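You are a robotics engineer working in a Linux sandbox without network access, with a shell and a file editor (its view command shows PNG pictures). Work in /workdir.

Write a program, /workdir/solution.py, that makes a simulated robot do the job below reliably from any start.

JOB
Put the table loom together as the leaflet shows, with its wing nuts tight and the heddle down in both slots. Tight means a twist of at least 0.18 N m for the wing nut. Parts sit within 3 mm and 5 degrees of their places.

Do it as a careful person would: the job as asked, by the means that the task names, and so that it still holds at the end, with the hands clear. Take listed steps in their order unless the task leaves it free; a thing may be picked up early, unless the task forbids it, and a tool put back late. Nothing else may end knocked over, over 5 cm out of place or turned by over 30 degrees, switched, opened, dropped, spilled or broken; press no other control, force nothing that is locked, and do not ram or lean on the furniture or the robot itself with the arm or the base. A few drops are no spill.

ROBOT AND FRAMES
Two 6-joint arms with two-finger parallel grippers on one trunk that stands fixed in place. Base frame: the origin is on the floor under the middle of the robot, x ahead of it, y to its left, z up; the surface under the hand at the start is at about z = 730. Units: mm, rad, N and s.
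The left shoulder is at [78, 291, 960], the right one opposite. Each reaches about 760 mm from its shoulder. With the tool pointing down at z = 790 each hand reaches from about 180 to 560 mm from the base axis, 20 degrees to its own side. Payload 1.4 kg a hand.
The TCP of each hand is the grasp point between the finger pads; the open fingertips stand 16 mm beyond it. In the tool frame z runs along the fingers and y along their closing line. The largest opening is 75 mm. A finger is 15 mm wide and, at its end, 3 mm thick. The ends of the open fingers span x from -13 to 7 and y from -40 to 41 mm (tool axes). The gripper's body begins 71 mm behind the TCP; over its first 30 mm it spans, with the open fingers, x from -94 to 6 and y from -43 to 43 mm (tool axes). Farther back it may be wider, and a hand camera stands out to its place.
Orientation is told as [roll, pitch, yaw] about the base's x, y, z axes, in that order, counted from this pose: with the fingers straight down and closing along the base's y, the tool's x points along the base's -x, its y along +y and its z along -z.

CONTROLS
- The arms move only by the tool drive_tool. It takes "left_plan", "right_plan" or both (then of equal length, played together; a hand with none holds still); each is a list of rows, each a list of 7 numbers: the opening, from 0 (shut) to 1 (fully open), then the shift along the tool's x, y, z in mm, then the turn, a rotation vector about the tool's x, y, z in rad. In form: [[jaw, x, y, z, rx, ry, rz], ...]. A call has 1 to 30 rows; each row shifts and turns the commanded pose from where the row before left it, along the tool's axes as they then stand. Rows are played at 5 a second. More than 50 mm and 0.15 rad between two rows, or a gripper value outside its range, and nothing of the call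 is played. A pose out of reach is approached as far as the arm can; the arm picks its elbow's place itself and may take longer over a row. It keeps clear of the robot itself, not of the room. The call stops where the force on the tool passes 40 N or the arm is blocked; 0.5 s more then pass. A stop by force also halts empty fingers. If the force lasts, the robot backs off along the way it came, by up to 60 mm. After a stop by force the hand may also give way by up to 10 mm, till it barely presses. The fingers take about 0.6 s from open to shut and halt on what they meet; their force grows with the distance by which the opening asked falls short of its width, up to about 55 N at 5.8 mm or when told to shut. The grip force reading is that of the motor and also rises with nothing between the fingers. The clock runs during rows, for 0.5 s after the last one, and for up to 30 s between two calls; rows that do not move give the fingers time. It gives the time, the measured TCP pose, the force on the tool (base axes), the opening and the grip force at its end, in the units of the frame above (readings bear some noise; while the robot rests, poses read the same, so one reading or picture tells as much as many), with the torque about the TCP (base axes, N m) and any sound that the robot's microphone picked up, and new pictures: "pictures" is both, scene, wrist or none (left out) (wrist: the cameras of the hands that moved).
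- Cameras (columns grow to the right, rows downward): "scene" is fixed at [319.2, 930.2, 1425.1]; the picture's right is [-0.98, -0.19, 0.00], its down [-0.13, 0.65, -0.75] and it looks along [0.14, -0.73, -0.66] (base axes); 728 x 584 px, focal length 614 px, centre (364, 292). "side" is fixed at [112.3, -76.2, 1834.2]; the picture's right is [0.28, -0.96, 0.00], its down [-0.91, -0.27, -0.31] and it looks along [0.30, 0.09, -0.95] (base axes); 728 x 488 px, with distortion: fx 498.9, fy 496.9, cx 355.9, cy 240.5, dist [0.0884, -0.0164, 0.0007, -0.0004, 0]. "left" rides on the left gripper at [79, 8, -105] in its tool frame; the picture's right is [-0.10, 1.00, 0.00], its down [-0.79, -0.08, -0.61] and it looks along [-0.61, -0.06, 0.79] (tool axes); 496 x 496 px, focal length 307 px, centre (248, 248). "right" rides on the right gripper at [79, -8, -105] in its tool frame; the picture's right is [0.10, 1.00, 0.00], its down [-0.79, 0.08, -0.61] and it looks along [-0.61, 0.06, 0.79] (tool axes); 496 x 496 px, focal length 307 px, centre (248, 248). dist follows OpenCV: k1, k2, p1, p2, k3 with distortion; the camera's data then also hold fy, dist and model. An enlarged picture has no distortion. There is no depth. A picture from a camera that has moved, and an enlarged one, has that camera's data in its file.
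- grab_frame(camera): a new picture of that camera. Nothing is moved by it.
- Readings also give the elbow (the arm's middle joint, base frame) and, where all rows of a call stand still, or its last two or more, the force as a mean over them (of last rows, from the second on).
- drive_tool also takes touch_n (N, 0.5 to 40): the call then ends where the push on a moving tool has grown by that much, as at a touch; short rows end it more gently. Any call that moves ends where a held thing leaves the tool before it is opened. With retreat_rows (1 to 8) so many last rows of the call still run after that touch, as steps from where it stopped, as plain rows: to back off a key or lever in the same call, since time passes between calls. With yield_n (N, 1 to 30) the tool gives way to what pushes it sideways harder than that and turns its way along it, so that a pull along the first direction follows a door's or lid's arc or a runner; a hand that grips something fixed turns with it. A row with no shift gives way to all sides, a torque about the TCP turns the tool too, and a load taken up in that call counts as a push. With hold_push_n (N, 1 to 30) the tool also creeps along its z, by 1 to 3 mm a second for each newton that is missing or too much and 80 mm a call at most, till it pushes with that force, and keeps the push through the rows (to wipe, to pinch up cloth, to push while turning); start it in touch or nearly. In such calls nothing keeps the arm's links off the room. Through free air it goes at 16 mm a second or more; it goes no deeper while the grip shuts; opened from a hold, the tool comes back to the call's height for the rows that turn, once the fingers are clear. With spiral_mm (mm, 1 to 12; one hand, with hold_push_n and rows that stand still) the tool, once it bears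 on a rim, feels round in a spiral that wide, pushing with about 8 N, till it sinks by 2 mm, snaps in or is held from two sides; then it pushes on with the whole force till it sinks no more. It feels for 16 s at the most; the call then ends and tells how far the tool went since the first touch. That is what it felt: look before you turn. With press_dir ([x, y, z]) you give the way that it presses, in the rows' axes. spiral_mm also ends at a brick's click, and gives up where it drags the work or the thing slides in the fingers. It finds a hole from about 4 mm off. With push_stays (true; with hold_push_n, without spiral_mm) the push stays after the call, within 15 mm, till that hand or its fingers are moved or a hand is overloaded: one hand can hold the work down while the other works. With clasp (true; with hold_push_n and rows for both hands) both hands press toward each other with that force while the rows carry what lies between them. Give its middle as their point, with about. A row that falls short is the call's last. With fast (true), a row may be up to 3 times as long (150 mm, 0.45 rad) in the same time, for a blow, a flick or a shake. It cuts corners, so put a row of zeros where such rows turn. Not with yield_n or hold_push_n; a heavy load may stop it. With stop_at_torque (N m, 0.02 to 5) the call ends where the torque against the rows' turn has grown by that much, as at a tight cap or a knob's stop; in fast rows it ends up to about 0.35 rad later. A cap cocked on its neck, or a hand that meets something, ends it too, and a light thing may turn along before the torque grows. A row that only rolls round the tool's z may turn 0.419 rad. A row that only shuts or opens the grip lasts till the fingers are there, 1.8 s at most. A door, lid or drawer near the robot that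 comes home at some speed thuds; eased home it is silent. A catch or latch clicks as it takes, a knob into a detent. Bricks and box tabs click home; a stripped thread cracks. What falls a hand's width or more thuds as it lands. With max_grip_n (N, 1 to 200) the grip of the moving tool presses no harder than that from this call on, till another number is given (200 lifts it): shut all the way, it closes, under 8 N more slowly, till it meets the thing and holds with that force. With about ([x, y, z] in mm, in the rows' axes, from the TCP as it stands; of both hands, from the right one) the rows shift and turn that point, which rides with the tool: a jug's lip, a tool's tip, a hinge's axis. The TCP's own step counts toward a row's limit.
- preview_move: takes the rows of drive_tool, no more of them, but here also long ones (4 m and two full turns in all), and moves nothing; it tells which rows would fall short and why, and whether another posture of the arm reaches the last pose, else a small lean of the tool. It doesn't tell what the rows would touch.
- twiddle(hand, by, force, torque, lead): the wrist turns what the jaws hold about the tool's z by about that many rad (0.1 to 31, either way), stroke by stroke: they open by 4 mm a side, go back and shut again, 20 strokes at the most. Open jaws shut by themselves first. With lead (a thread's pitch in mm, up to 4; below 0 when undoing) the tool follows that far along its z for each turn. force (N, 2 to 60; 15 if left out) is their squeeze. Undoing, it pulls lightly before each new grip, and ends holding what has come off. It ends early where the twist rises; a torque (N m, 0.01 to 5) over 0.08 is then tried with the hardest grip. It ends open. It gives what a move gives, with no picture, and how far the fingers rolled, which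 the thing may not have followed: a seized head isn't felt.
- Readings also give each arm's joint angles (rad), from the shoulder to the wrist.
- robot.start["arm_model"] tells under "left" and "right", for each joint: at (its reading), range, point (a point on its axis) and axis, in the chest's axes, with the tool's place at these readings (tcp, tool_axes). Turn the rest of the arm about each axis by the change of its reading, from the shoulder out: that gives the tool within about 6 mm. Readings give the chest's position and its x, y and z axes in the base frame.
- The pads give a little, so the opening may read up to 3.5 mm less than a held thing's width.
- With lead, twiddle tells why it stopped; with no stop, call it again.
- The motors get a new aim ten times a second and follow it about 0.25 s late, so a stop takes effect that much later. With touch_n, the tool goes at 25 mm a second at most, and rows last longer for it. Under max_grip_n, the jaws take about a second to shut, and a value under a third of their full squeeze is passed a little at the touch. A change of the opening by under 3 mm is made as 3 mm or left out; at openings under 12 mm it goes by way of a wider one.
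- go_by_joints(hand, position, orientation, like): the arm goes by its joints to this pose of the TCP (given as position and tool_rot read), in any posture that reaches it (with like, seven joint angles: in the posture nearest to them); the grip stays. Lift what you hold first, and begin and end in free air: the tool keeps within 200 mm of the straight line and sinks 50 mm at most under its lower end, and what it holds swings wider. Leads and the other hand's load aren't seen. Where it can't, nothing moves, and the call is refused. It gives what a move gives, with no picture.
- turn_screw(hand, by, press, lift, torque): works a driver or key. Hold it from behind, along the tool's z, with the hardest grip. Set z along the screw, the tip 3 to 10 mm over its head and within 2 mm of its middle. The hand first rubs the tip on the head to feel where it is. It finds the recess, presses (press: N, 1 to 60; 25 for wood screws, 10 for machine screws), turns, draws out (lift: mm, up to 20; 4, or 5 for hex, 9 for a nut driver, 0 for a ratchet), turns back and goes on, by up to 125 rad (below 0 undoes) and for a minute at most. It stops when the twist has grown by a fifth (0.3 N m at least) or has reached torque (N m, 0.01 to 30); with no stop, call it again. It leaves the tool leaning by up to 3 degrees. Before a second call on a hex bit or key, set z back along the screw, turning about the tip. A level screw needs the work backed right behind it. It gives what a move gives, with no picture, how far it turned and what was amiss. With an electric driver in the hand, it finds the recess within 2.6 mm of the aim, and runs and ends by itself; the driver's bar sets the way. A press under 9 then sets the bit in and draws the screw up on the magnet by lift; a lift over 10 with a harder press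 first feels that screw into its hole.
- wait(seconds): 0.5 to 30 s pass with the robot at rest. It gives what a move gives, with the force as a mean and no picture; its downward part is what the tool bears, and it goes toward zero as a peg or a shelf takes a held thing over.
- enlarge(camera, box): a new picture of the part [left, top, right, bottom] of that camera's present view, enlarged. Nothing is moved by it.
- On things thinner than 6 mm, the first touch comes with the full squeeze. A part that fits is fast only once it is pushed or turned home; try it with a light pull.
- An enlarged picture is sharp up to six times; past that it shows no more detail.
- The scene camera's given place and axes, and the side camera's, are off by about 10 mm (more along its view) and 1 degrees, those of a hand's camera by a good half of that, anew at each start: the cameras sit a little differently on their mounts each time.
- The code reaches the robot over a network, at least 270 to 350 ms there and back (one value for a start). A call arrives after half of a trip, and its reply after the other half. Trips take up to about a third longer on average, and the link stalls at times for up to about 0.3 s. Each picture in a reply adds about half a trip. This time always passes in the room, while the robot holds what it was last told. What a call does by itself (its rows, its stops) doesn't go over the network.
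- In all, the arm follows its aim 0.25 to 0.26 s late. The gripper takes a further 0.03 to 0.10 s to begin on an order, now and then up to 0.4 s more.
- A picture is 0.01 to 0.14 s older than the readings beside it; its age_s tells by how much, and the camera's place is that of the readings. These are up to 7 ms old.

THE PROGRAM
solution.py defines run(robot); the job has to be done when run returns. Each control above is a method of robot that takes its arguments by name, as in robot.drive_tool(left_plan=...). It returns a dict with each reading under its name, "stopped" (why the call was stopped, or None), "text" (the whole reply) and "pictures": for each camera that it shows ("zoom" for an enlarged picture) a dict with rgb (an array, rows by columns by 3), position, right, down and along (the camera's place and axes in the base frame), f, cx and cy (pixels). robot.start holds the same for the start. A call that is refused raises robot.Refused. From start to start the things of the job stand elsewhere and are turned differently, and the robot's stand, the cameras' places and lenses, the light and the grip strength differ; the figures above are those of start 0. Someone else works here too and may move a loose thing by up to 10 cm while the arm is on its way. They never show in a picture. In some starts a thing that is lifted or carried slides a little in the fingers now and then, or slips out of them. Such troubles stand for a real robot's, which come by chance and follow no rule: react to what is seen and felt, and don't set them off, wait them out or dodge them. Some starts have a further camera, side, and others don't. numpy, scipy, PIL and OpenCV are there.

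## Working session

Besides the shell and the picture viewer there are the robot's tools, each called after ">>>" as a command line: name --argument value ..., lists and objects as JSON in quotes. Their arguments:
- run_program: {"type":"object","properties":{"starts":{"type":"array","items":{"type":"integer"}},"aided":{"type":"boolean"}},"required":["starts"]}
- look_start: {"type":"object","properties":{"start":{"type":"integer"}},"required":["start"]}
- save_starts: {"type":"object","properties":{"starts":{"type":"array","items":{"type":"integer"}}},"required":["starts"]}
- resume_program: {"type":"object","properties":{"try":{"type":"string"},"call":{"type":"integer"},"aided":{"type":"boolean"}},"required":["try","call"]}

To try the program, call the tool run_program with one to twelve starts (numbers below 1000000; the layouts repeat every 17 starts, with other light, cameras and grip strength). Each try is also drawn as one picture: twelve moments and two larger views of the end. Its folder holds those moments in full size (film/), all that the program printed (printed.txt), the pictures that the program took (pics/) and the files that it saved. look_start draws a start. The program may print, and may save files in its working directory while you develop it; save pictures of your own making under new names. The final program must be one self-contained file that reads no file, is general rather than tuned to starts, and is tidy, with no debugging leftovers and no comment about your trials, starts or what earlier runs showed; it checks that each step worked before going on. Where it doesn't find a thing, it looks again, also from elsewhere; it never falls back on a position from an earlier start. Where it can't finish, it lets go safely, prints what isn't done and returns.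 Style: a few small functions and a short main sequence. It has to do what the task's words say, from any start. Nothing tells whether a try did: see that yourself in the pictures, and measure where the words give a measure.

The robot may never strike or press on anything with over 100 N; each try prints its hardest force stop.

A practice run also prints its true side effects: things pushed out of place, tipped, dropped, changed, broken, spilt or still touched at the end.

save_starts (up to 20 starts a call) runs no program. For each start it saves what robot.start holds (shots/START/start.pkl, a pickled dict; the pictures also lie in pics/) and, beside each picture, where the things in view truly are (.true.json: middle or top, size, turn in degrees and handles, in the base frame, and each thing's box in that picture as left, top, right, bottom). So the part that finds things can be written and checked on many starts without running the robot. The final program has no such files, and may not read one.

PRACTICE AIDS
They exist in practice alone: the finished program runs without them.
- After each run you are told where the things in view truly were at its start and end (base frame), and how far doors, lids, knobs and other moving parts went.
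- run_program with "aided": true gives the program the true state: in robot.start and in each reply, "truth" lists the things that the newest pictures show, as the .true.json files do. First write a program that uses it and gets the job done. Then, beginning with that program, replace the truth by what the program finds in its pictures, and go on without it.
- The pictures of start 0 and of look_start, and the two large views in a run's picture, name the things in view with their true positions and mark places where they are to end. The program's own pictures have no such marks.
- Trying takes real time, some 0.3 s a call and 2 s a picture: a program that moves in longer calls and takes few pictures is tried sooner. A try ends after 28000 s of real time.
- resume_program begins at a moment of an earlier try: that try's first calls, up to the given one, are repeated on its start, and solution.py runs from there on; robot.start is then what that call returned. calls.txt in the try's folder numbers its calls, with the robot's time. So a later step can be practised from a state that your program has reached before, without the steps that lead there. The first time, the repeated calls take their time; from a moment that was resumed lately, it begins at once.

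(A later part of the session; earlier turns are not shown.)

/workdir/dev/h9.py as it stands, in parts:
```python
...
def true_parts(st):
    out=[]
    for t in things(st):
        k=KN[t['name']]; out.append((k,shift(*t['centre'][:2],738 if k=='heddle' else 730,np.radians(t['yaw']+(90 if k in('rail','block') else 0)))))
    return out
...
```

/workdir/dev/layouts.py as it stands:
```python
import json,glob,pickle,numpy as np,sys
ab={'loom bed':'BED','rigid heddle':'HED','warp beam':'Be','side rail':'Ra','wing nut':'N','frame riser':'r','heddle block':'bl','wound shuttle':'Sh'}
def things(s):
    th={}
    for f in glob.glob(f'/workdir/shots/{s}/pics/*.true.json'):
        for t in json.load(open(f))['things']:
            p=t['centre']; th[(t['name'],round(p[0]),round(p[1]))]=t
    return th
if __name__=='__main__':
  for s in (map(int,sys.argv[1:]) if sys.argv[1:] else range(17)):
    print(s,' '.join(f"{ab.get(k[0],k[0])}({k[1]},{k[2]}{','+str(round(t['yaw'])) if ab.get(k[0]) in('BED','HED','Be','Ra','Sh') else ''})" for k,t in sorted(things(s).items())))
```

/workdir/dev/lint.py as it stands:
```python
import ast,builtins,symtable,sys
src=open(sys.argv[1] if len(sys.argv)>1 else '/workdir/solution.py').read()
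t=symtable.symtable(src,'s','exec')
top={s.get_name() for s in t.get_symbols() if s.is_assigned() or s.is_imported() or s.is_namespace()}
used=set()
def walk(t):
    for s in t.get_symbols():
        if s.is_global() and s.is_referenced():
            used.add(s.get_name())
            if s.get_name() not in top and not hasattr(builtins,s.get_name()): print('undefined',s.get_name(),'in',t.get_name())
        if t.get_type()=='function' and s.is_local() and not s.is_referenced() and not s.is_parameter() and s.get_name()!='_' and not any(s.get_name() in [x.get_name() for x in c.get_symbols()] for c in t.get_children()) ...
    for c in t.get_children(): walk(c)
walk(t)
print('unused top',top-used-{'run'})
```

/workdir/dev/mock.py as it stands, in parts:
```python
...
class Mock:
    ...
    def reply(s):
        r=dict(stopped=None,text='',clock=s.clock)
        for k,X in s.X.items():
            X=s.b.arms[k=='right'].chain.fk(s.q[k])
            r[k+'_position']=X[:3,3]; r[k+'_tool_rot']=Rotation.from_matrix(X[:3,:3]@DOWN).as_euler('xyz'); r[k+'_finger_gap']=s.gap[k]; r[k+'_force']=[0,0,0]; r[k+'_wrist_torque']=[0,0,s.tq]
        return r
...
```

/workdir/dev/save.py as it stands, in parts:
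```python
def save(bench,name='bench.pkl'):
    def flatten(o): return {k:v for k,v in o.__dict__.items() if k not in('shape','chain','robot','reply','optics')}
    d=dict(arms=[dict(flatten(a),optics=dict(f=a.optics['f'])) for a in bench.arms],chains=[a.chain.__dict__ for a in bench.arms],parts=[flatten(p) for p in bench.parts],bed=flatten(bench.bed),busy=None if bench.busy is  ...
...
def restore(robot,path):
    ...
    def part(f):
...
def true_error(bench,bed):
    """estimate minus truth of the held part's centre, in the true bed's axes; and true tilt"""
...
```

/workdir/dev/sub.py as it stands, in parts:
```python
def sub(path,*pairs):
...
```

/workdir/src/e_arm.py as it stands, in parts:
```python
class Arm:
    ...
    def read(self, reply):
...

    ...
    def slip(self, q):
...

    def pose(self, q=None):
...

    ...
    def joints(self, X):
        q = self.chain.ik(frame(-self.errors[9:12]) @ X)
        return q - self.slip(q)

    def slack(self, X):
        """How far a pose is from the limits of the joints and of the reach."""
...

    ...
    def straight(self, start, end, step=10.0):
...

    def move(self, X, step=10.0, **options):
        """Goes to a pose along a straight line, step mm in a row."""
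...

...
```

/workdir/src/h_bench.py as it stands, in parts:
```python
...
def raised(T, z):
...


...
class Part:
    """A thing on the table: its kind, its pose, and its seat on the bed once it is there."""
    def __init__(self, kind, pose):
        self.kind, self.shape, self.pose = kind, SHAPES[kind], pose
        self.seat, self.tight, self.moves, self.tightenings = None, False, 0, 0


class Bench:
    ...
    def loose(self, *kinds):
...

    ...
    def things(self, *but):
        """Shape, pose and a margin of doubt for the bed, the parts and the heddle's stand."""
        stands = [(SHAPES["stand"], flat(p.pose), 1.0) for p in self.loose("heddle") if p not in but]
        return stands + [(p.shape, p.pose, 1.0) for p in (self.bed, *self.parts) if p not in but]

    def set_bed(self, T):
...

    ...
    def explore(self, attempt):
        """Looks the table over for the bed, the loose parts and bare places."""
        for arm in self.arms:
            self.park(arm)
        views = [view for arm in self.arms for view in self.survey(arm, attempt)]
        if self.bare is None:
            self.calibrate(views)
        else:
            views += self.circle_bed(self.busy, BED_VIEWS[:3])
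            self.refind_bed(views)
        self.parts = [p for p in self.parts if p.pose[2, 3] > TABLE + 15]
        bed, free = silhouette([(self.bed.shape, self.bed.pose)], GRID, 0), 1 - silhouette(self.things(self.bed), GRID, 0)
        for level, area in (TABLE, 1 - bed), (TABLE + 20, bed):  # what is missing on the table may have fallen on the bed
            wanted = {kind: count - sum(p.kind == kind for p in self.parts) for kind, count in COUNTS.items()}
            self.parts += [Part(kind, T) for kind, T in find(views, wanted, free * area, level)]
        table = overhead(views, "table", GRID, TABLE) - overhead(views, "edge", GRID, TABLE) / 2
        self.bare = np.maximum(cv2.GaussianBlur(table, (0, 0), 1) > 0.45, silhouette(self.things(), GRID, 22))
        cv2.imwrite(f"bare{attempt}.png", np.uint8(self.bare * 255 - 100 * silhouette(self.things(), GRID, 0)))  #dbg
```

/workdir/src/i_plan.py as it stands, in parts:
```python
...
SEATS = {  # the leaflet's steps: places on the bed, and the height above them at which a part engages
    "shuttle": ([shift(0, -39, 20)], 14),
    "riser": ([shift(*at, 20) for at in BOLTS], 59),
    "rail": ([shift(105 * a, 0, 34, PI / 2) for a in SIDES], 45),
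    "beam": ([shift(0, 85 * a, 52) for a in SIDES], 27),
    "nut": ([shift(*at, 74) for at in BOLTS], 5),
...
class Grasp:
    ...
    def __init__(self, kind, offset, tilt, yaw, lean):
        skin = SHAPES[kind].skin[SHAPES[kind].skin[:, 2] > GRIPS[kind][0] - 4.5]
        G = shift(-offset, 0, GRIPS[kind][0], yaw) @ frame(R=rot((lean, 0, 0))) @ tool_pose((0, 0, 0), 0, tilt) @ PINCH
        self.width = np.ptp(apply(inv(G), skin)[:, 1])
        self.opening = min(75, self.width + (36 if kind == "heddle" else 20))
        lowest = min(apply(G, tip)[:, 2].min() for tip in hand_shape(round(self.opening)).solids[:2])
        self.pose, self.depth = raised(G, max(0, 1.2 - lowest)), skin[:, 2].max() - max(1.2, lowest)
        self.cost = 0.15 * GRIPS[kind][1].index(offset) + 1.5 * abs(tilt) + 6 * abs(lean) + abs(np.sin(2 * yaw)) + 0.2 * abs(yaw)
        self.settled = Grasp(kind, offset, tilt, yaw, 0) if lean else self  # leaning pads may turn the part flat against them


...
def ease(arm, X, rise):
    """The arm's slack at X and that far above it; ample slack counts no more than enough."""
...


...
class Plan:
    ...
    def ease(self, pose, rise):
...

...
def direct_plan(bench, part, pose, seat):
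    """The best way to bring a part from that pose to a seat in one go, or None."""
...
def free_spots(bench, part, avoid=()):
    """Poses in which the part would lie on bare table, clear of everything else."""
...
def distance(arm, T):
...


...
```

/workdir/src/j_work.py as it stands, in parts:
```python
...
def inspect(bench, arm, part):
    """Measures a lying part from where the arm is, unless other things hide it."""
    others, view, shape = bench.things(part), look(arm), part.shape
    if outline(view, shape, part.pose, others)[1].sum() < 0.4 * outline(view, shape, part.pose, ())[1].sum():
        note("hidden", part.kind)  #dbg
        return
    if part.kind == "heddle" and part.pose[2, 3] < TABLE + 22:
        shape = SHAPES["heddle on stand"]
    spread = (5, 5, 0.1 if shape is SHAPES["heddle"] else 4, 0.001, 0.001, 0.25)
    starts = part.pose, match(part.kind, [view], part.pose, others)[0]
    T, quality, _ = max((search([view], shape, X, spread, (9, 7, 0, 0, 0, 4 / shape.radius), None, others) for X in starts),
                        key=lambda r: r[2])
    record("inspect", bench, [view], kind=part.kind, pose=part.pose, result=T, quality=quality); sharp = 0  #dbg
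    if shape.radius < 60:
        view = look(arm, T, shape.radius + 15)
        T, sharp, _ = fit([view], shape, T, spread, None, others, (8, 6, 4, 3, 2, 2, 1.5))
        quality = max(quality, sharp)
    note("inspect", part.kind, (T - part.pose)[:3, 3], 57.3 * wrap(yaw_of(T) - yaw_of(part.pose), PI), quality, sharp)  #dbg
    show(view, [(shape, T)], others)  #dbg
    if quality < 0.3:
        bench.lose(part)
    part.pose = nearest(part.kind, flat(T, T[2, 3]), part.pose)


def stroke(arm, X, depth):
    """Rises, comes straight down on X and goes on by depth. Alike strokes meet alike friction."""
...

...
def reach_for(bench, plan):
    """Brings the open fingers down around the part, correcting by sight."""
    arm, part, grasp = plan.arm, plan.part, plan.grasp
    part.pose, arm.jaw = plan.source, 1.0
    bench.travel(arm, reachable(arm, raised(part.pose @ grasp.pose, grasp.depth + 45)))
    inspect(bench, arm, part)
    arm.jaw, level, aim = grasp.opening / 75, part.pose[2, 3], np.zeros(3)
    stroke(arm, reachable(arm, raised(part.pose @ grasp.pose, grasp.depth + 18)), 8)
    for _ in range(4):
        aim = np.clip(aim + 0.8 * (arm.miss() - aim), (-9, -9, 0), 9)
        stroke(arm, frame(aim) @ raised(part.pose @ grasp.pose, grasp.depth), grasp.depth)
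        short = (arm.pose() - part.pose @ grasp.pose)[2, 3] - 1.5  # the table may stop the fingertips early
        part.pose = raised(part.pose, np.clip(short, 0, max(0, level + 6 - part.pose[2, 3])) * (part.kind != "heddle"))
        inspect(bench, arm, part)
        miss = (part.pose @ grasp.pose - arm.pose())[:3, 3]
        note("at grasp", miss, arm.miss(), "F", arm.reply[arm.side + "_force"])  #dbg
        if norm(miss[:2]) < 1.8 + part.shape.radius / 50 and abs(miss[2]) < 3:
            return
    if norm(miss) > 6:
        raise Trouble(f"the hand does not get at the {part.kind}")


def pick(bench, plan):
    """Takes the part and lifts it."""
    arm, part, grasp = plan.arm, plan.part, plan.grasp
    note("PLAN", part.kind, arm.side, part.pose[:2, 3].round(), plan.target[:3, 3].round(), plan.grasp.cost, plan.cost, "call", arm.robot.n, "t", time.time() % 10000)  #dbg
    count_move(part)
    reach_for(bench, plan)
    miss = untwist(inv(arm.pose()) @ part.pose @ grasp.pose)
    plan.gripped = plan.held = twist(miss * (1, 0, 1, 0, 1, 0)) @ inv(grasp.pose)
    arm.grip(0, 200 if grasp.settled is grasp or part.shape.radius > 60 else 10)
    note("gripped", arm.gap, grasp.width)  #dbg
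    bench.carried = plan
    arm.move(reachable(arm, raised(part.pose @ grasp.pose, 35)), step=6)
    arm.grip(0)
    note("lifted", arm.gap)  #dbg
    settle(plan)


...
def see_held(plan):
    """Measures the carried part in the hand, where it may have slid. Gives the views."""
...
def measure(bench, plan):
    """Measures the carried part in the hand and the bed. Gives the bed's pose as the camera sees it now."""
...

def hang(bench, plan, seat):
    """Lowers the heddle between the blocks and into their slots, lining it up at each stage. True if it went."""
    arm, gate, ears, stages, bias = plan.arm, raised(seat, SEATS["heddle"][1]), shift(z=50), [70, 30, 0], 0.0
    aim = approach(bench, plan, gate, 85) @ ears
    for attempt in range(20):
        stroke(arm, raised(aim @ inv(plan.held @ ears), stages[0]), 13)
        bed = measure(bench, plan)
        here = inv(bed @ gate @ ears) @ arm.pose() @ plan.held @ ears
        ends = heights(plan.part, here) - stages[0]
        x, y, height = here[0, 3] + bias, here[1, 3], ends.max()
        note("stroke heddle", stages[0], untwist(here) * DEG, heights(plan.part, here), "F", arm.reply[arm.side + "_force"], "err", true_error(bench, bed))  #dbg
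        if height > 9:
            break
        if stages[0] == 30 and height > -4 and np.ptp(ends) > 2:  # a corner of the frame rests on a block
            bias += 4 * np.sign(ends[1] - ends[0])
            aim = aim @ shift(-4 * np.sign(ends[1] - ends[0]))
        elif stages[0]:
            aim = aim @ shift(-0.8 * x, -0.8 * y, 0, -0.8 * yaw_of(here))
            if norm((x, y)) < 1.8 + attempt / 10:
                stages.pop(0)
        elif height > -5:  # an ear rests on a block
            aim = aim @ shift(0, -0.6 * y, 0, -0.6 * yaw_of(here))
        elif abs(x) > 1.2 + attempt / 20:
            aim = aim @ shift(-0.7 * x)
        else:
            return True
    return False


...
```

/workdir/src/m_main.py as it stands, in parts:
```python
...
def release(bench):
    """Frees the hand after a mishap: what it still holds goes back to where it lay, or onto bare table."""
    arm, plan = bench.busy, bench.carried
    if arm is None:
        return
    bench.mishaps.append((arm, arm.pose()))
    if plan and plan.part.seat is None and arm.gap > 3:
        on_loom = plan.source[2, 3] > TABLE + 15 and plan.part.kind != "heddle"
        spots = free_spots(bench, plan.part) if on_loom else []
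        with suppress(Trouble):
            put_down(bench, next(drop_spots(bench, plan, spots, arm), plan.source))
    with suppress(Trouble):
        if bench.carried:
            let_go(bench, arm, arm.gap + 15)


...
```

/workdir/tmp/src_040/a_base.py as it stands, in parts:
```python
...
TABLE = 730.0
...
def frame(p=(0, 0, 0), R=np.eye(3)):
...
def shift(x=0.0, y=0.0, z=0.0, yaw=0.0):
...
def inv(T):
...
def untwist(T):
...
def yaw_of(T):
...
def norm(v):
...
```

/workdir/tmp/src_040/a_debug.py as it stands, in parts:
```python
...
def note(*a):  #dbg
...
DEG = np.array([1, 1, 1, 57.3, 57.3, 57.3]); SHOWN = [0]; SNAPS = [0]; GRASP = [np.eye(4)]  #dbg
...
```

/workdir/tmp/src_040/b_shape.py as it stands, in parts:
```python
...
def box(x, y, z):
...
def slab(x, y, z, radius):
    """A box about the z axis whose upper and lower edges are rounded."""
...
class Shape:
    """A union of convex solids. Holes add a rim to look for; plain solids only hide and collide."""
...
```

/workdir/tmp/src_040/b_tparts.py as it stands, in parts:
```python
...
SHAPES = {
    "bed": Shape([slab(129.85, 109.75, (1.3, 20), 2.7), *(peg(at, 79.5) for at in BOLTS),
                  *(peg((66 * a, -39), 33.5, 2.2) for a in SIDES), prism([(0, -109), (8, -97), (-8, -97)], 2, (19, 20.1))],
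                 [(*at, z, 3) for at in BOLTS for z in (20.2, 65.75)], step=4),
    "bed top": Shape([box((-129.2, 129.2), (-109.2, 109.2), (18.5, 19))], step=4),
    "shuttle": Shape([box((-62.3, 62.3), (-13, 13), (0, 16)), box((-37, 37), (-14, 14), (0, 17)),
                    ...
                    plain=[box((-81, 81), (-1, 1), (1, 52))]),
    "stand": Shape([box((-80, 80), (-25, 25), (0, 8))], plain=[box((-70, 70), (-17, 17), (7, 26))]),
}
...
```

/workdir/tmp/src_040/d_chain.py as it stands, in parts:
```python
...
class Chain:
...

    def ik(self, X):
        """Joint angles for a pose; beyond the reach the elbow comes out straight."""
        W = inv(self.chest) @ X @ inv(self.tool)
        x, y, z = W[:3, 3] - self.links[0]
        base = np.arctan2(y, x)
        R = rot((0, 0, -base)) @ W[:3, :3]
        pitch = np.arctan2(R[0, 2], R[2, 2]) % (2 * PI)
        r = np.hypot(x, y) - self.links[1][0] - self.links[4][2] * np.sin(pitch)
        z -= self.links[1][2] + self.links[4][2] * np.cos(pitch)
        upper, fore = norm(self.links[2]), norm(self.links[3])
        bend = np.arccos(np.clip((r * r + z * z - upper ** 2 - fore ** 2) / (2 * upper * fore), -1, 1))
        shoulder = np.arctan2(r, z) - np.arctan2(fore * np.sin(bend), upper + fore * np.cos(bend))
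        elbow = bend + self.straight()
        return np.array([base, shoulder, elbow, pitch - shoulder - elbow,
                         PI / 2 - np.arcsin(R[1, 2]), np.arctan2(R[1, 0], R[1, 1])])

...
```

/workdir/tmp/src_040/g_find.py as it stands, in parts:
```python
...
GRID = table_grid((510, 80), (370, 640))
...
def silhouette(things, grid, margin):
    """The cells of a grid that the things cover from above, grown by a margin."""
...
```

```bash
cd /workdir; ls runs | tr '\n' ' '; echo; grep -l "left the tool\|not in the hand" runs/*/notes.txt; grep -c "^PLAN" runs/0[34]*/notes.txt | awk -F: '{s+=$2} END {print s}'; for f in $(grep -l "left the tool\|not in the hand" runs/*/notes.txt); do echo == $f; grep -n -B6 -A1 "left the tool\|not in the hand" $f | grep -v "show\|   bed" | cut -c1-420 | head -14; done
```

```text
002_start0 004_start0 005_start10 005_start15 005_start7 006_start15 007_start1 007_start2 007_start3 008_start1 008_start3 009_start13 010_start0 010_start1 010_start10 010_start11 010_start13 010_start14 010_start16 010_start2 010_start5 010_start6 010_start8 010_start9 011_start0 011_start13 011_start7 012_start13 013_start7 014_start7 015_start7 016_start7 017_start7 018_start7 019_start7 020_start7 021_start0 022_start0 023_start0 024_start0 025_start0 026_start0 026_start13 026_start7 027_start7 028_start0 029_start0 030_start0 030_start10 030_start13 030_start2 030_start6 030_start7 032_start10 033_start0 034_start1 034_start11 034_start12 034_start14 034_start15 034_start16 034_start3 034_start4 034_start5 034_start7 034_start8 034_start9 035_start16 036_start16 037_start16 038_start16 039_start1701 039_start1702 039_start1703 039_start1704 039_start1705 039_start1706 039_start1707 039_start1708 040_start1709 040_start1711 040_start1713 040_start1714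 040_start1716 041_start1700 041_start1705 041_start1706 041_start1709 041_start1710 041_start1711 041_start1712 041_start1713 041_start1714 041_start1715 
runs/025_start0/notes.txt
runs/028_start0/notes.txt
runs/029_start0/notes.txt
runs/030_start0/notes.txt
runs/030_start10/notes.txt
runs/030_start13/notes.txt
runs/034_start1/notes.txt
runs/034_start11/notes.txt
runs/034_start12/notes.txt
runs/034_start16/notes.txt
runs/034_start8/notes.txt
runs/040_start1709/notes.txt
runs/040_start1711/notes.txt
runs/040_start1713/notes.txt
runs/040_start1714/notes.txt
runs/040_start1716/notes.txt
runs/041_start1714/notes.txt
863
== runs/025_start0/notes.txt
39-turn 12 [ -7.29   2.58 -10.12   0.67  -0.52 177.38] F [4.4, 6.7, 0.4] T 0.06 18.9 None ["right joints allow a turn about the tool's z of: [0.524, -3.491]"]
40- back [  4.5   -2.4  -15.24  -0.78  -1.12   1.79] F [4.5, 6.1, -1.4] T -0.05 47.8 None ["right joints allow a turn about the tool's z of: [0.873, -0.349]"]
41-[([423.0, 196.0, 770.0], -98.0), ([324.0, 104.0, 807.0], -167.0)] 145.88
42-turn 13 [-18.46 -19.89  -7.15   3.64   6.71 178.59] F [0.4, 4.9, 3.6] T 0.11 18.4 None ["right joints allow a turn about the tool's z of: [0.524, -3.491]"]
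43- back [  3.23  -1.71 -14.62  -0.78  -1.47   1.85] F [6.0, 9.9, -1.5] T -0.1 47.6 None ["right joints allow a turn about the tool's z of: [0.873, -0.349]"]
44-[([423.0, 196.0, 770.0], -98.0), ([324.0, 105.0, 807.0], 156.0)] 172.69
45:HALT stopped in row 11 (right hand): the held thing left the tool; the commanded pose is now the measured one []
46:turn 14 [ -1.28  -7.73  -6.22  -1.25  -1.44 -55.05] F [0.3, 0.1, 0.3] T 0.01 18.6 stopped in row 11 (right hand): the held thing left the tool; the commanded pose is now the measured one ["right joints allow a turn about the tool's z of: [0.0, -1.222]"]
47-calls 46
--
52-[([423.0, 197.0, 770.0], -98.0), ([323.0, 105.0, 807.0], 135.0)]
53-ramp 69 [ -2.22  -8.99  -4.71  -1.53  -0.48 -68.75] F [-2.9, -4.0, 1.6] T 0.11 19.1 None ["right joints allow a turn about the tool's z of: [0.0, -1.571]"]
54-ramp 72 [ -2.21  -9.15  -4.19  -1.33  -0.53 -71.45] F [-2.5, -3.9, 0.9] T 0.1 19.1 None ["right joints allow a turn about the tool's z of: [0.0, -1.571]"]
55-ramp 75 [ -2.34  -8.75  -4.17  -1.19  -0.43 -74.15] F [2.2, 4.0, 2.9] T 0.1 19.3 None ["right joints allow a turn about the tool's z of: [0.0, -1.571]"]
== runs/028_start0/notes.txt
81-nut 0.53 0.84 -88.24
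82- turn 33.76 [1.34 3.93 0.15] F [2.2, -3.2, 0.5] T 0.07 19.1 t 438.91 call 73
85-nut 0.53 0.41 -89.26
86:HALT stopped in row 30 (left hand): the held thing left the tool; the commanded pose is now the measured one []
87- turn 32.75 [ 0.76  1.15 -1.01] F [0.6, -0.6, -0.5] T 0.0 18.4 t 459.19 call 76
== runs/029_start0/notes.txt
29-ramp 22 1.43 [0.93 3.92 0.95] T 0.27 20.2 9.7 [] 
30-     try 0.51 [-0.79  0.28 -0.35 -0.15 -0.08  0.01]
31-     try 0.51 [-0.79  0.28 -0.35 -0.15 -0.08  0.01]
34-nut 0.36 -0.5 89.79
35:HALT stopped in row 4 (left hand): the held thing left the tool; the commanded pose is now the measured one []
36-cycle 31.78 0.0
== runs/030_start0/notes.txt
823-TEXT 489 ["left joints allow a turn about the tool's z of: [1.745, -2.443]"]
824-TEXT 490 ["left joints allow a turn about the tool's z of: [1.571, -2.618]"]
825-TEXT 491 ["left joints allow a turn about the tool's z of: [1.396, -2.793]"]
826-TEXT 492 ["left joints allow a turn about the tool's z of: [1.222, -2.967]"]
827-TEXT 493 ["left joints allow a turn about the tool's z of: [1.047, -3.142]"]
828-TEXT 494 ["left joints allow a turn about the tool's z of: [1.047, -3.142]"]
829:HALT stopped in row 3 (left hand): the held thing left the tool; the commanded pose is now the measured one []
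830-TEXT 495 ["left joints allow a turn about the tool's z of: [0.698, -3.491]"]
--
1182-  step 36.67 0.23 20.9 17.6
1183-TEXT 744 ["left joints allow a turn about the tool's z of: [2.967, -1.222]"]
1184-  step 45.84 0.19 21.4 19.6
1185-TEXT 745 ["left joints allow a turn about the tool's z of: [2.967, -1.396]"]
1186-  step 55.01 0.18 21.2 18.7
== runs/030_start10/notes.txt
939-  step 100.85 0.23 20.8 15.3
940-TEXT 583 ["left joints allow a turn about the tool's z of: [1.745, -2.443]"]
941-  step 110.02 0.26 21.0 20.2
942-TEXT 584 ["left joints allow a turn about the tool's z of: [1.571, -2.618]"]
943-  step 119.18 0.2 21.2 20.4
944-TEXT 585 ["left joints allow a turn about the tool's z of: [1.396, -2.618]"]
945:HALT stopped in row 3 (left hand): the held thing left the tool; the commanded pose is now the measured one []
946-TEXT 586 ["left joints allow a turn about the tool's z of: [1.222, -2.967]"]
== runs/030_start13/notes.txt
193-inspect shuttle [-0.8   1.2  -0.02] -0.18 0.38 0
195-at grasp [-0.54  1.38  0.63] [0.25 0.17 0.54]
196-TEXT 153 ["right joints allow a turn about the tool's z of: [0.873, -0.349]"]
197-gripped 30.3 30.7
198-TEXT 154 ["right joints allow a turn about the tool's z of: [0.698, -0.349]"]
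199:HALT stopped in row 7 (right hand): the held thing left the tool; the commanded pose is now the measured one []
200-TEXT 155 ["right joints allow a turn about the tool's z of: [0.698, -0.349]"]
201-lifted 0.6
202:TROUBLE the shuttle is not in the hand call 155 bed[456, 102, 770] -92/0; riser[492, -408, 737] 33/0; riser[452, -360, 737] -83/0; riser[394, 457, 737] -130/0; riser[794, -228, 737] 78/0; rail[518, 391, 746] -87/0; rail[613, 474, 746] -98/0; beam[558, 273, 741] -4/0; beam[531, 337, 741] -2/0; block[489, -256, 751] 114/0; block[504, -141, 751] -72/0; heddle[689, 73, 772] -91/0; shuttle[644, -217, 739] -77/0; nut[3
203-TEXT 156 ["right joints allow a turn about the tool's z of: [0.698, -0.349]"]
== runs/034_start1/notes.txt
326-nut 0.61 0.62 12.4
327- turn 35.22 [-3.55 -0.93 -0.54] T 0.05 19.2 t 9312.16 call 333
330-nut 0.57 0.2 12.78
331:HALT stopped in row 3 (right hand): the held thing left the tool; the commanded pose is now the measured one []
332- turn 35.6 [-6.1  -3.4  -7.29] T 0.06 0.0 t 9393.2 call 352
--
368-TEXT 386 ['stops so far: 1, the hardest at 40 N']
369-TEXT 387 ['stops so far: 1, the hardest at 40 N']
370-  step 11.46 0.24 12.2 [-1.34 -1.52 -3.83]
371-TEXT 388 ['stops so far: 1, the hardest at 40 N']
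372-TEXT 389 ['stops so far: 1, the hardest at 40 N']
373-TEXT 390 ['stops so far: 1, the hardest at 40 N']
374:HALT stopped in row 3 (right hand): the held thing left the tool; the commanded pose is now the measured one []
375-TEXT 391 ['stops so far: 1, the hardest at 40 N']
== runs/034_start11/notes.txt
490-inspect beam [-0.55 -1.91 -1.61] 0.38 0.34 0
492-at grasp [-0.63 -2.77 -1.05] [ 0.18 -0.97  0.55] F [0.8, -0.1, 1.4]
493-gripped 0.0 26.0
494-lifted 0.0
495:TROUBLE the beam is not in the hand call 529 bed[453, -14, 770] 87/0; riser[362, -115, 757] 8/0; riser[532, -124, 757] 13/0; riser[545, 85, 757] 151/0; riser[375, 96, 757] 48/0; rail[448, -119, 780] -93/0; rail[460, 91, 780] -93/0; beam[335, -582, 741] -113/0; beam[369, -10, 793] -93/0; block[604, -97, 751] 5/0; block[451, -357, 751] -171/0; heddle[659, 39, 772] -94/0; shuttle[492, -16, 759] -93/0; nut[301, -305,
--
511-inspect beam [-1.36 -1.2  -0.54] 0.8 0.35 0
513-at grasp [-1.9  -2.44  0.26] [-0.01 -1.47  0.8 ] F [0.1, 0.5, 1.8]
514-gripped 0.0 26.0
515-lifted 0.0
516:TROUBLE the beam is not in the hand call 569 bed[453, -14, 770] 87/0; riser[362, -115, 757] 8/0; riser[532, -124, 757] 13/0; riser[545, 85, 757] 151/0; riser[375, 96, 757] 48/0; rail[448, -119, 780] -93/0; rail[460, 91, 780] -93/0; beam[335, -582, 741] -113/0; beam[369, -10, 793] -93/0; block[604, -97, 751] 5/0; block[451, -357, 751] -171/0; heddle[659, 39, 772] -94/0; shuttle[492, -16, 759] -93/0; nut[301, -305,
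--
532-inspect beam [-0.04 -1.28 -0.52] -0.05 0.36 0
534-at grasp [-0.31 -2.42 -0.02] [-0.3  -1.12  0.5 ] F [0.5, 0.1, 1.6]
== runs/034_start12/notes.txt
761-nut 0.61 6.21 103.88
762- turn 50.59 [0.07 0.2  2.62] T -0.01 19.1 t 18.3 call 729
765-nut 0.61 6.33 -102.95
766:HALT stopped in row 18 (left hand): the held thing left the tool; the commanded pose is now the measured one []
767- turn 23.78 [0. 0. 0.] T 0.0 18.7 t 34.51 call 732
--
900-nut 0.53 1.2 115.25
901- turn 31.0 [-1.37  1.27  0.35] T 0.04 19.1 t 421.53 call 847
904-nut 0.5 0.75 113.8
905:HALT stopped in row 14 (left hand): the held thing left the tool; the commanded pose is now the measured one []
906- turn 29.55 [0. 0. 0.] T 0.24 18.7 t 432.09 call 850
== runs/034_start16/notes.txt
446-nut 0.58 4.66 -21.67
447- turn -76.48 [ 2.64  4.61 -1.92] T 0.06 19.1 t 9650.74 call 489
450-nut 0.45 4.35 90.53
451:HALT stopped in row 18 (left hand): the held thing left the tool; the commanded pose is now the measured one []
452- turn 35.72 [0. 0. 0.] T -0.02 19.1 t 9664.27 call 492
--
487-nut 0.33 1.29 87.3
488- turn 32.49 [ 2.11  4.64 -1.37] T 0.1 17.2 t 9806.25 call 520
491-nut 0.41 0.52 -106.74
492:HALT stopped in row 18 (left hand): the held thing left the tool; the commanded pose is now the measured one []
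493- turn 18.46 [0. 0. 0.] T 0.01 19.1 t 9826.85 call 523
496-nut 0.42 0.19 -87.2
497:HALT stopped in row 3 (left hand): the held thing left the tool; the commanded pose is now the measured one []
498- turn 38.01 [-3.49 -1.58 -9.29] T 0.05 0.0 t 9933.73 call 542
== runs/034_start8/notes.txt
498-nut 0.56 1.11 165.13
499- turn 34.3 [-2.09  1.4  -2.45] T 0.06 19.2 t 9680.5 call 503
502-nut 0.57 0.52 161.07
503:HALT stopped in row 11 (right hand): the held thing left the tool; the commanded pose is now the measured one []
504- turn 30.25 [0. 0. 0.] T 0.01 19.2 t 9689.84 call 506
== runs/040_start1709/notes.txt
586-nut 0.51 5.83 38.91 ['nut[550, 41, 813] 39/0']
587- turn False [-2.42 -0.47  4.94] T 0.08 18.8 t 2776.42 call 661
590-nut 0.54 5.6 88.58 ['nut[550, 41, 813] -90/0']
591:HALT stopped in row 18 (left hand): the held thing left the tool; the commanded pose is now the measured one []
592- turn False [0. 0. 0.] T 0.02 19.0 t 2785.95 call 664
595-nut 0.54 4.83 86.51 ['nut[550, 41, 812] 88/0']
596:HALT stopped in row 10 (left hand): the held thing left the tool; the commanded pose is now the measured one []
597- turn False [0. 0. 0.] T -0.03 18.6 t 2791.4 call 667
--
616-nut 0.56 2.78 -88.01 ['nut[550, 41, 810] 93/0']
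617- turn False [-0.82  2.11  0.04] T 0.04 18.6 t 2834.25 call 683
620-nut 0.53 2.29 -87.75 ['nut[550, 41, 810] -87/0']
621:HALT stopped in row 14 (left hand): the held thing left the tool; the commanded pose is now the measured one []
622- turn True [0. 0. 0.] T -0.01 19.0 t 2842.48 call 686
== runs/040_start1711/notes.txt
634-nut 0.54 0.66 -36.68 ['nut[530, -125, 808] -37/0']
635- turn False [-2.7   0.87  0.24] T 0.1 19.4 t 2758.12 call 680
638-nut 0.59 0.22 -35.52 ['nut[530, -125, 807] 144/0']
639:HALT stopped in row 16 (right hand): the held thing left the tool; the commanded pose is now the measured one []
640- turn True [0. 0. 0.] T 0.01 18.6 t 2766.61 call 683
--
827-nut 0.52 2.69 97.03 []
828- turn False [1.29 4.8  0.79] T 0.08 19.2 t 3118.25 call 865
831-nut 0.48 2.33 98.93 []
832:HALT stopped in row 10 (left hand): the held thing left the tool; the commanded pose is now the measured one []
833- turn True [0. 0. 0.] T 0.04 18.9 t 3123.18 call 868
--
853-nut 0.49 1.16 97.87 []
854- turn False [-0.01  2.86  2.06] T 0.08 19.4 t 3164.97 call 888
== runs/040_start1713/notes.txt
218-stroke riser 3 [-1.07  0.27 -5.33 -0.06 -1.1   0.3 ] [-5.33 -5.33] F [0.9, 0.0, 1.3] err [-0.1  0.3  0.7  1. ]
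219-home 0 [ 0.02  0.32 -0.16  0.07 -0.25  0.35] F [-1.3, 0.0, 4.9] False
221-misfit riser 0.6 [ 0.26 -0.19 -0.01 -0.06  0.13  0.07] ['riser[535, -8, 757] -39/0']
223-RAKE riser right 741.38 [ 0.75  0.07 -0.66] call 317
224:HALT stopped in row 25 (right hand): the held thing left the tool; the commanded pose is now the measured one []
225-TROUBLE the arm was stopped on its way call 318 bed[455, 101, 770] -93/0; riser[364, 1, 757] 74/0; riser[535, -8, 757] -39/0; riser[376, 211, 757] -30/0; riser[794, -228, 737] 78/0; rail[518, 391, 746] -87/0; rail[613, 474, 746] -98/0; beam[558, 273, 741] -4/0; beam[531, 337, 741] -2/0; block[489, -256, 751] 114/0; block[504, -141, 751] -72/0; heddle[689, 73, 772] -91/0; shuttle[417, 104, 759] -93/0; nut[374, 517
== runs/040_start1714/notes.txt
335-inspect beam [ 2.76  3.47 -1.05] 0.4 0.91 0
337-inspect beam [-0.96 -2.65  0.5 ] -0.29 0.79 0
339-at grasp [-0.21 -0.76 -1.23] [ 1.01  1.27 -1.7 ] F [0.7, -0.2, 3.3]
340-gripped 25.2 26.0
341:HALT stopped in row 7 (left hand): the held thing left the tool; the commanded pose is now the measured one []
342-lifted 0.0
343:TROUBLE the beam is not in the hand call 402 bed[470, 25, 770] -90/0; riser[556, -79, 757] 161/0; riser[386, 130, 757] -129/0; riser[385, -80, 757] -39/0; riser[555, 130, 757] 159/0; rail[469, 130, 780] -90/0; rail[470, -80, 780] -90/0; beam[385, 25, 793] 90/0; beam[553, 246, 741] -6/0; block[394, -441, 751] -163/0; block[449, -248, 751] -132/0; heddle[653, 46, 772] -83/0; shuttle[431, 24, 759] -90/0; nut[321, 43
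--
467-nut 0.68 -0.03 11.31 ['nut[385, -80, 807] -168/0']
468-  step 0.15 0.34 31.6 [-0.74 -1.85 -3.45] [-3.8, -2.9, 0.5]
469-  step 0.0 0.42 31.3 [-1.21 -2.56 -3.26] [-7.5, -6.0, 1.0]
470-  step -0.15 0.24 20.7 [-5.3  -4.73 -3.5 ] [-2.8, -1.6, 0.2]
471:HALT stopped in row 3 (right hand): the held thing left the tool; the commanded pose is now the measured one []
472-  step -0.3 0.05 0.0 [0. 0. 0.] [-1.5, -0.9, 0.8]
== runs/040_start1716/notes.txt
315-nut 0.57 0.85 2.32 []
316- turn False [-3.    0.22  0.57] T 0.06 19.2 t 2184.22 call 366
319-nut 0.6 0.43 7.53 []
320:HALT stopped in row 18 (right hand): the held thing left the tool; the commanded pose is now the measured one []
321- turn True [0. 0. 0.] T 0.34 18.6 t 2197.67 call 369
--
328-  step -0.3 0.45 30.9 [-1.9  -1.85 -1.88] [3.1, 2.5, 0.2]
329-  step -0.45 0.22 30.4 [-2.98 -3.05 -1.59] [4.7, 4.9, 0.0]
330- turn False [-2.98 -3.05 -1.59] T 0.22 30.4 t 2220.52 call 379
333-nut 0.53 0.07 161.32 []
334:HALT stopped in row 10 (right hand): the held thing left the tool; the commanded pose is now the measured one []
335- turn True [0. 0. 0.] T 0.06 16.6 t 2229.44 call 382
--
532-nut 0.68 5.68 -22.07 ['nut[238, 146, 813] 157/0']
== runs/041_start1714/notes.txt
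36-TRUE ['heddle[653, 48, 793] -83/15']
37-   end -1.0 None []
38-   held 0.66 [ 0.57 -0.33  0.48  0.3   0.12  0.12] 7.1
41-TEXT 66 ['heard: thud']
42:HALT stopped in row 14 (left hand): the held thing left the tool; the commanded pose is now the measured one []
43:TROUBLE the heddle is not in the hand call 66 bed[470, 25, 770] -90/0; riser[561, -145, 737] -157/0; riser[420, -362, 737] 169/0; riser[324, -314, 737] -89/0; riser[459, -159, 737] 127/0; rail[500, 328, 746] -93/0; rail[484, 385, 746] -92/0; beam[502, 453, 741] 179/0; beam[553, 246, 741] -6/0; block[394, -441, 751] -163/0; block[449, -248, 751] -132/0; heddle[467, 31, 886] -90/2; shuttle[591, -227, 739] -163/0; nu
44-END bed[470, 25, 770] -90/0; riser[561, -145, 737] -157/0; riser[420, -362, 737] 169/0; riser[324, -314, 737] -89/0; riser[459, -159, 737] 127/0; rail[500, 328, 746] -93/0; rail[484, 385, 746] -92/0; beam[502, 453, 741] 179/0; beam[553, 246, 741] -6/0; block[394, -441, 751] -163/0; block[449, -248, 751] -132/0; heddle[471, 30, 784] -89/0; shuttle[591, -227, 739] -163/0; nut[321, 43, 739] -155/0; nut[717, -155, 739
```

```bash
cd /workdir; cat dev/sub.py; cat > tmp/e1.py <<'EOF'
exec(open('dev/sub.py').read())
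sub('src/b_tparts.py','''Shape([box((-80, 80), (-25, 25), (0, 8))], plain''','''Shape([slab(79.5, 24.5, (0, 8), 3)], plain''')
sub('src/d_chain.py','''    def ik(self, X):
        """Joint angles for a pose; beyond the reach the elbow comes out straight."""''','''    def ik(self, X, least=0.0):
        """Joint angles for a pose; beyond the reach the elbow comes out with the least bend."""''',
'''        bend = np.arccos(np.clip((r * r + z * z - upper ** 2 - fore ** 2) / (2 * upper * fore), -1, 1))''',
'''        bend = np.arccos(np.clip((r * r + z * z - upper ** 2 - fore ** 2) / (2 * upper * fore), -1, np.cos(least)))''')
sub('src/e_arm.py','''        q = self.chain.ik(frame(-self.errors[9:12]) @ X)
        return q - self.slip(q)''','''        q = self.chain.ik(frame(-self.errors[9:12]) @ X, 0.13)
        return q - self.slip(q)''')
sub('src/h_bench.py','''        self.seat, self.tight, self.moves, self.tightenings = None, False, 0, 0
''','''        self.seat, self.tight, self.on_stand = None, False, kind == "heddle"
        self.moves = self.tightenings = 0
''','''for p in self.loose("heddle") if p not in but]''','''for p in self.parts if p.on_stand and p not in but]''',
'''        self.parts = [p for p in self.parts if p.pose[2, 3] > TABLE + 15]''','''        self.parts = [p for p in self.parts if p.pose[2, 3] > TABLE + 15 or (p.kind == "heddle" and not p.on_stand)]''')
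sub('src/j_work.py','''    if part.kind == "heddle" and part.pose[2, 3] < TABLE + 22:
        shape = SHAPES["heddle on stand"]
''','''    shape = SHAPES["heddle on stand"] if part.on_stand else shape
''','''(-9, -9, 0), 9)
        stroke(arm, frame(aim)''','''(-9, -9, 0), (9, 9, 18))
        stroke(arm, frame(aim)''',
'''    bench.carried = plan
    arm.move(reachable''','''    bench.carried, part.on_stand = plan, False
    arm.move(reachable''',
'''def hang(bench, plan, seat):''','''def sound(bench, plan, seat, height):
    """Presses the heddle onto the bottoms of the slots, which tells its height in the hand. Gives its offset along them."""
    arm = plan.arm
    arm.move(raised(arm.pose(arm.goal), -21 - height), step=3)
    bed = measure(bench, plan)
    tool = inv(bed @ seat) @ arm.pose()
    note("sound", untwist(tool @ plan.held) * DEG, "F", arm.reply[arm.side + "_force"], "err", true_error(bench, bed))  #dbg
    plan.gripped = plan.gripped @ shift(z=-(tool @ plan.held)[2, 3])
    see_held(plan)
    note("sounded", untwist(tool @ plan.held) * DEG, "err", true_error(bench, bed))  #dbg
    return (tool @ plan.held)[0, 3]


def hang(bench, plan, seat):''',
'''        elif height > -5:  # an ear''','''        elif height > -6:  # an ear''',
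'''        elif abs(x) > 1.2 + attempt / 20:
            aim = aim @ shift(-0.7 * x)
''','''        elif abs(sound(bench, plan, seat, height)) > 1.2 + attempt / 20:
            aim, bias = aim @ shift(-0.7 * here[0, 3]), 0.0
''')
sub('src/m_main.py','''        on_loom = plan.source[2, 3] > TABLE + 15 and plan.part.kind != "heddle"
        spots = free_spots(bench, plan.part) if on_loom else []
''','''        spots = free_spots(bench, plan.part) if abs(plan.source[2, 3] - TABLE) > 15 or plan.part.kind == "heddle" else []
''')
sub('src/i_plan.py','''1.5 * abs(tilt) + 6 * abs(lean) + abs''','''1.5 * abs(tilt) + abs''','''        self.settled = Grasp''','''        self.cost += abs(lean) * (1.5 if kind == "heddle" else 6)
        self.settled = Grasp''')
EOF
python tmp/e1.py; cat > tmp/hp2.py <<'EOF'
exec(open('/workdir/dev/h9.py').read()); exec(open('/workdir/dev/save.py').read())
import layouts
b=restore(None,'tmp/b1.pkl')
for a in b.arms: a.errors[:]=0
for n in range(17):
    P=true_parts({'truth':list(layouts.things(n).values())}); T=[T for k,T in P if k=='heddle'][0]; B=[T for k,T in P if k=='bed'][0]
    b.parts=[Part('heddle',T)]; 
    if n in (2,6,9,12,13): B=shift(-25)@B
    b.set_bed(B)
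    p=direct_plan(b,b.parts[0],T,SEATS['heddle'][0][0]); G=p.grasp.pose
    print(n,T[:2,3].round(),round(57.3*yaw_of(T)),p.arm.side,'off',G[0,3].round(),'tilt/lean',G[:2,2].round(2),'slack',round(p.arm.slack(p.source@G),2),round(p.ease(p.target,28),2),round(p.cost,2))
EOF
./build.sh dev/save.py; cat dev/h9.py; python tmp/hp2.py
```

```text
def sub(path,*pairs):
    s=open(path).read()
    for a,b in zip(pairs[::2],pairs[1::2]):
        assert s.count(a)==1,(path,a,s.count(a))
        s=s.replace(a,b)
    open(path,'w').write(s)
exec(open('/workdir/dev/lib.py').read())
KN={'loom bed':'bed','rigid heddle':'heddle','warp beam':'beam','side rail':'rail','wing nut':'nut','frame riser':'riser','heddle block':'block','wound shuttle':'shuttle'}
def true_parts(st):
    out=[]
    for t in things(st):
        k=KN[t['name']]; out.append((k,shift(*t['centre'][:2],738 if k=='heddle' else 730,np.radians(t['yaw']+(90 if k in('rail','block') else 0)))))
    return out
def loaded(f,C):
    D,arms,views=load(f); c=C[f]
    for s,a in arms.items(): a.errors=c['errors'][s]; a.white=c['white'][s]
    for v in views: v.update()
    P=true_parts(D['start']); G=c['bed']@inv([T for k,T in P if k=='bed'][0])
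    return D,arms,views,[(k,G@T) for k,T in P]Traceback (most recent call last):
  File "/workdir/tmp/hp2.py", line 2, in <module>
    import layouts
ModuleNotFoundError: No module named 'layouts'
```

```bash
cd /workdir; PYTHONPATH=dev python tmp/hp2.py
```

```text
Traceback (most recent call last):
  File "/workdir/tmp/hp2.py", line 1, in <module>
    exec(open('/workdir/dev/h9.py').read()); exec(open('/workdir/dev/save.py').read())
    ~~~~^^^^^^^^^^^^^^^^^^^^^^^^^^^^^^^^^^^
  File "<string>", line 1, in <module>
  File "<string>", line 6, in <module>
  File "<string>", line 11, in <module>
ModuleNotFoundError: No module named 'cv2'
```

```bash
cd /workdir; PYTHONPATH=$PYTHONPATH:dev python tmp/hp2.py
```

```text
0 [634. 206.] -67 left off -49.0 tilt/lean [0.   0.43] slack 0.31 0.3 0.74
1 [557. 154.] -79 left off -49.0 tilt/lean [0.   0.15] slack 0.32 0.3 0.25
2 [533. 147.] -101 left off -49.0 tilt/lean [0. 0.] slack 0.25 0.3 0.11
3 [584.  77.] -84 left off -49.0 tilt/lean [0.  0.3] slack 0.23 0.3 0.64
4 [609. 185.] -92 left off -49.0 tilt/lean [0.  0.3] slack 0.31 0.3 0.51
5 [637.  22.] -82 left off -50.0 tilt/lean [0.15 0.56] slack 0.27 0.27 1.29
6 [672.  26.] -110 left off -50.0 tilt/lean [0.15 0.56] slack 0.09 0.3 1.72
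7 [543.  63.] -89 left off -49.0 tilt/lean [0.   0.15] slack 0.22 0.3 0.42
8 [539. 127.] -76 left off -49.0 tilt/lean [0. 0.] slack 0.19 0.3 0.24
9 [673. 199.] -74 left off -49.0 tilt/lean [0.   0.56] slack 0.3 0.3 0.94
10 [583. 121.] -91 left off -49.0 tilt/lean [0.  0.3] slack 0.34 0.3 0.5
11 [659.  39.] -94 left off -50.0 tilt/lean [0.15 0.56] slack 0.24 0.27 1.32
12 [648. 208.] -88 left off -49.0 tilt/lean [0.   0.43] slack 0.32 0.3 0.73
13 [689.  73.] -91 left off -50.0 tilt/lean [0.15 0.56] slack 0.14 0.3 1.51
14 [653.  46.] -83 left off -50.0 tilt/lean [0.15 0.56] slack 0.26 0.3 1.24
15 [536. 145.] -80 left off -49.0 tilt/lean [0. 0.] slack 0.24 0.3 0.15
16 [534.  73.] -96 left off -49.0 tilt/lean [0.   0.15] slack 0.3 0.3 0.28
```

```bash
cd /workdir; cat > tmp/e1.py <<'EOF'
exec(open('dev/sub.py').read())
sub('src/i_plan.py','''1.5 * abs(tilt) + abs''','''1.5 * abs(tilt) + 6 * abs(lean) + abs''','''        self.cost += abs(lean) * (1.5 if kind == "heddle" else 6)
''','''        self.cost /= 3.5 if kind == "heddle" else 1  # it is taken only once, so slack counts for more
''')
EOF
python tmp/e1.py; ./build.sh dev/save.py; PYTHONPATH=$PYTHONPATH:dev python tmp/hp2.py; python dev/lint.py; python dev/mock.py 1 10 13
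```

```text
0 [634. 206.] -67 left off -53.0 tilt/lean [0.43 0.13] slack 0.28 0.3 0.57
1 [557. 154.] -79 left off -52.0 tilt/lean [0.3 0. ] slack 0.31 0.3 0.16
2 [533. 147.] -101 left off -49.0 tilt/lean [0. 0.] slack 0.25 0.3 0.11
3 [584.  77.] -84 left off -53.0 tilt/lean [0.43 0.13] slack 0.31 0.3 0.52
4 [609. 185.] -92 left off -49.0 tilt/lean [0.  0.3] slack 0.31 0.3 0.57
5 [637.  22.] -82 left off -70.0 tilt/lean [0.43 0.27] slack 0.19 0.3 1.01
6 [672.  26.] -110 right off -70.0 tilt/lean [ 0.43 -0.51] slack 0.27 0.3 1.37
7 [543.  63.] -89 left off -53.0 tilt/lean [0.43 0.  ] slack 0.27 0.3 0.31
8 [539. 127.] -76 left off -50.0 tilt/lean [0.15 0.  ] slack 0.3 0.3 0.12
9 [673. 199.] -74 left off -70.0 tilt/lean [0.43 0.27] slack 0.22 0.3 0.94
10 [583. 121.] -91 left off -52.0 tilt/lean [0.3  0.14] slack 0.26 0.3 0.53
11 [659.  39.] -94 left off -52.0 tilt/lean [0.3  0.54] slack 0.3 0.3 1.21
12 [648. 208.] -88 left off -49.0 tilt/lean [0.   0.43] slack 0.32 0.3 0.83
13 [689.  73.] -91 left off -53.0 tilt/lean [0.43 0.51] slack 0.26 0.3 1.36
14 [653.  46.] -83 left off -53.0 tilt/lean [0.43 0.39] slack 0.28 0.3 1.05
15 [536. 145.] -80 left off -50.0 tilt/lean [0.15 0.  ] slack 0.32 0.3 0.12
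16 [534.  73.] -96 left off -49.0 tilt/lean [0.   0.15] slack 0.3 0.3 0.32
unused local w in show
unused local angles in lathe
unused local c in __init__
unused local o in __init__
unused local T in joined
unused local part in hand_shape
unused local s in hand_shape
unused local tint in share
unused local total in share
unused local local in linearise
unused local centre in levers
unused local T in residual
unused local side in survey
unused local ahead in survey
unused local aside in survey
unused local spread in refind_bed
unused local span in refind_bed
unused local rise in swing
unused local part in install
unused top {'GRASP', 'restore'}
The loom is put together.
1 calls 504 rows 4300 11 s
The loom is put together.
10 calls 572 rows 4804 23 s
The loom is put together.
13 calls 708 rows 5607 37 s
```

```bash
cd /workdir; cat > tmp/lay.py <<'EOF'
exec(open('/workdir/dev/h9.py').read()); exec(open('/workdir/dev/save.py').read())
ims=[]
for n in (0,13):
    b=restore(None,f'tmp/b{n}.pkl')
    img=np.dstack([b.bare*80+60]*3).astype(np.uint8)
    img[silhouette(b.things(),GRID,0)>0]=(255,200,0)
    for a in b.arms:
        d=norm(GRID[...,:2]-a.chain.foot[:2]); img[(abs(d-670)<1.5)]=(255,0,0)
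    ims.append(cv2.resize(img[::-1,::-1],None,fx=2,fy=2,interpolation=cv2.INTER_NEAREST))
    print(n,[(p.kind,p.pose[:2,3].round().tolist(),round(min(distance(a,p.pose) for a in b.arms))) for p in b.parts])
cv2.imwrite('tmp/a.png',np.vstack(ims)[...,::-1])
import layouts
for n in range(17):
    P=true_parts({'truth':list(layouts.things(n).values())})
    print(n,sorted([(round(min(distance(a,T) for a in b.arms)),k) for k,T in P if k not in('bed','heddle')])[-3:])
EOF
PYTHONPATH=$PYTHONPATH:dev python tmp/lay.py
```

```text
0 [('beam', [565.0, 371.0], 510), ('beam', [484.0, 427.0], 443), ('rail', [570.0, 581.0], 583), ('rail', [575.0, 492.0], 550), ('shuttle', [386.0, -294.0], 326), ('block', [412.0, 14.0], 453), ('block', [534.0, -131.0], 503), ('riser', [477.0, 23.0], 500), ('riser', [402.0, -34.0], 433), ('riser', [479.0, -76.0], 475), ('riser', [320.0, -147.0], 302), ('nut', [692.0, -198.0], 640), ('nut', [622.0, 36.0], 621), ('nut', [388.0, -176.0], 350), ('heddle', [635.0, 208.0], 582)]
13 [('beam', [561.0, 273.0], 501), ('beam', [534.0, 335.0], 475), ('rail', [616.0, 472.0], 582), ('rail', [522.0, 389.0], 470), ('shuttle', [644.0, -219.0], 590), ('block', [491.0, -258.0], 433), ('block', [507.0, -143.0], 474), ('riser', [374.0, 73.0], 388), ('riser', [492.0, -411.0], 446), ('riser', [452.0, -364.0], 397), ('riser', [793.0, -232.0], 736), ('nut', [372.0, -29.0], 413), ('nut', [417.0, -297.0], 357), ('nut', [443.0, -92.0], 436), ('nut', [440.0, -161.0], 405), ('heddle', [688.0, 71.0], 668)]
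0 [(579, 'rail'), (618, 'nut'), (722, 'nut')]
1 [(486, 'nut'), (500, 'shuttle'), (592, 'block')]
2 [(456, 'rail'), (481, 'riser'), (540, 'shuttle')]
3 [(503, 'beam'), (567, 'shuttle'), (605, 'block')]
4 [(535, 'riser'), (568, 'rail'), (595, 'block')]
5 [(564, 'shuttle'), (626, 'nut'), (635, 'nut')]
6 [(588, 'riser'), (593, 'riser'), (618, 'nut')]
7 [(503, 'beam'), (549, 'nut'), (597, 'nut')]
8 [(519, 'nut'), (559, 'riser'), (659, 'block')]
9 [(504, 'block'), (637, 'shuttle'), (686, 'riser')]
10 [(539, 'shuttle'), (616, 'nut'), (666, 'block')]
11 [(580, 'rail'), (581, 'block'), (584, 'shuttle')]
12 [(554, 'nut'), (595, 'shuttle'), (629, 'riser')]
13 [(580, 'rail'), (590, 'shuttle'), (737, 'riser')]
14 [(524, 'riser'), (536, 'shuttle'), (673, 'nut')]
15 [(384, 'riser'), (390, 'nut'), (495, 'shuttle')]
16 [(478, 'shuttle'), (518, 'riser'), (591, 'block')]
```

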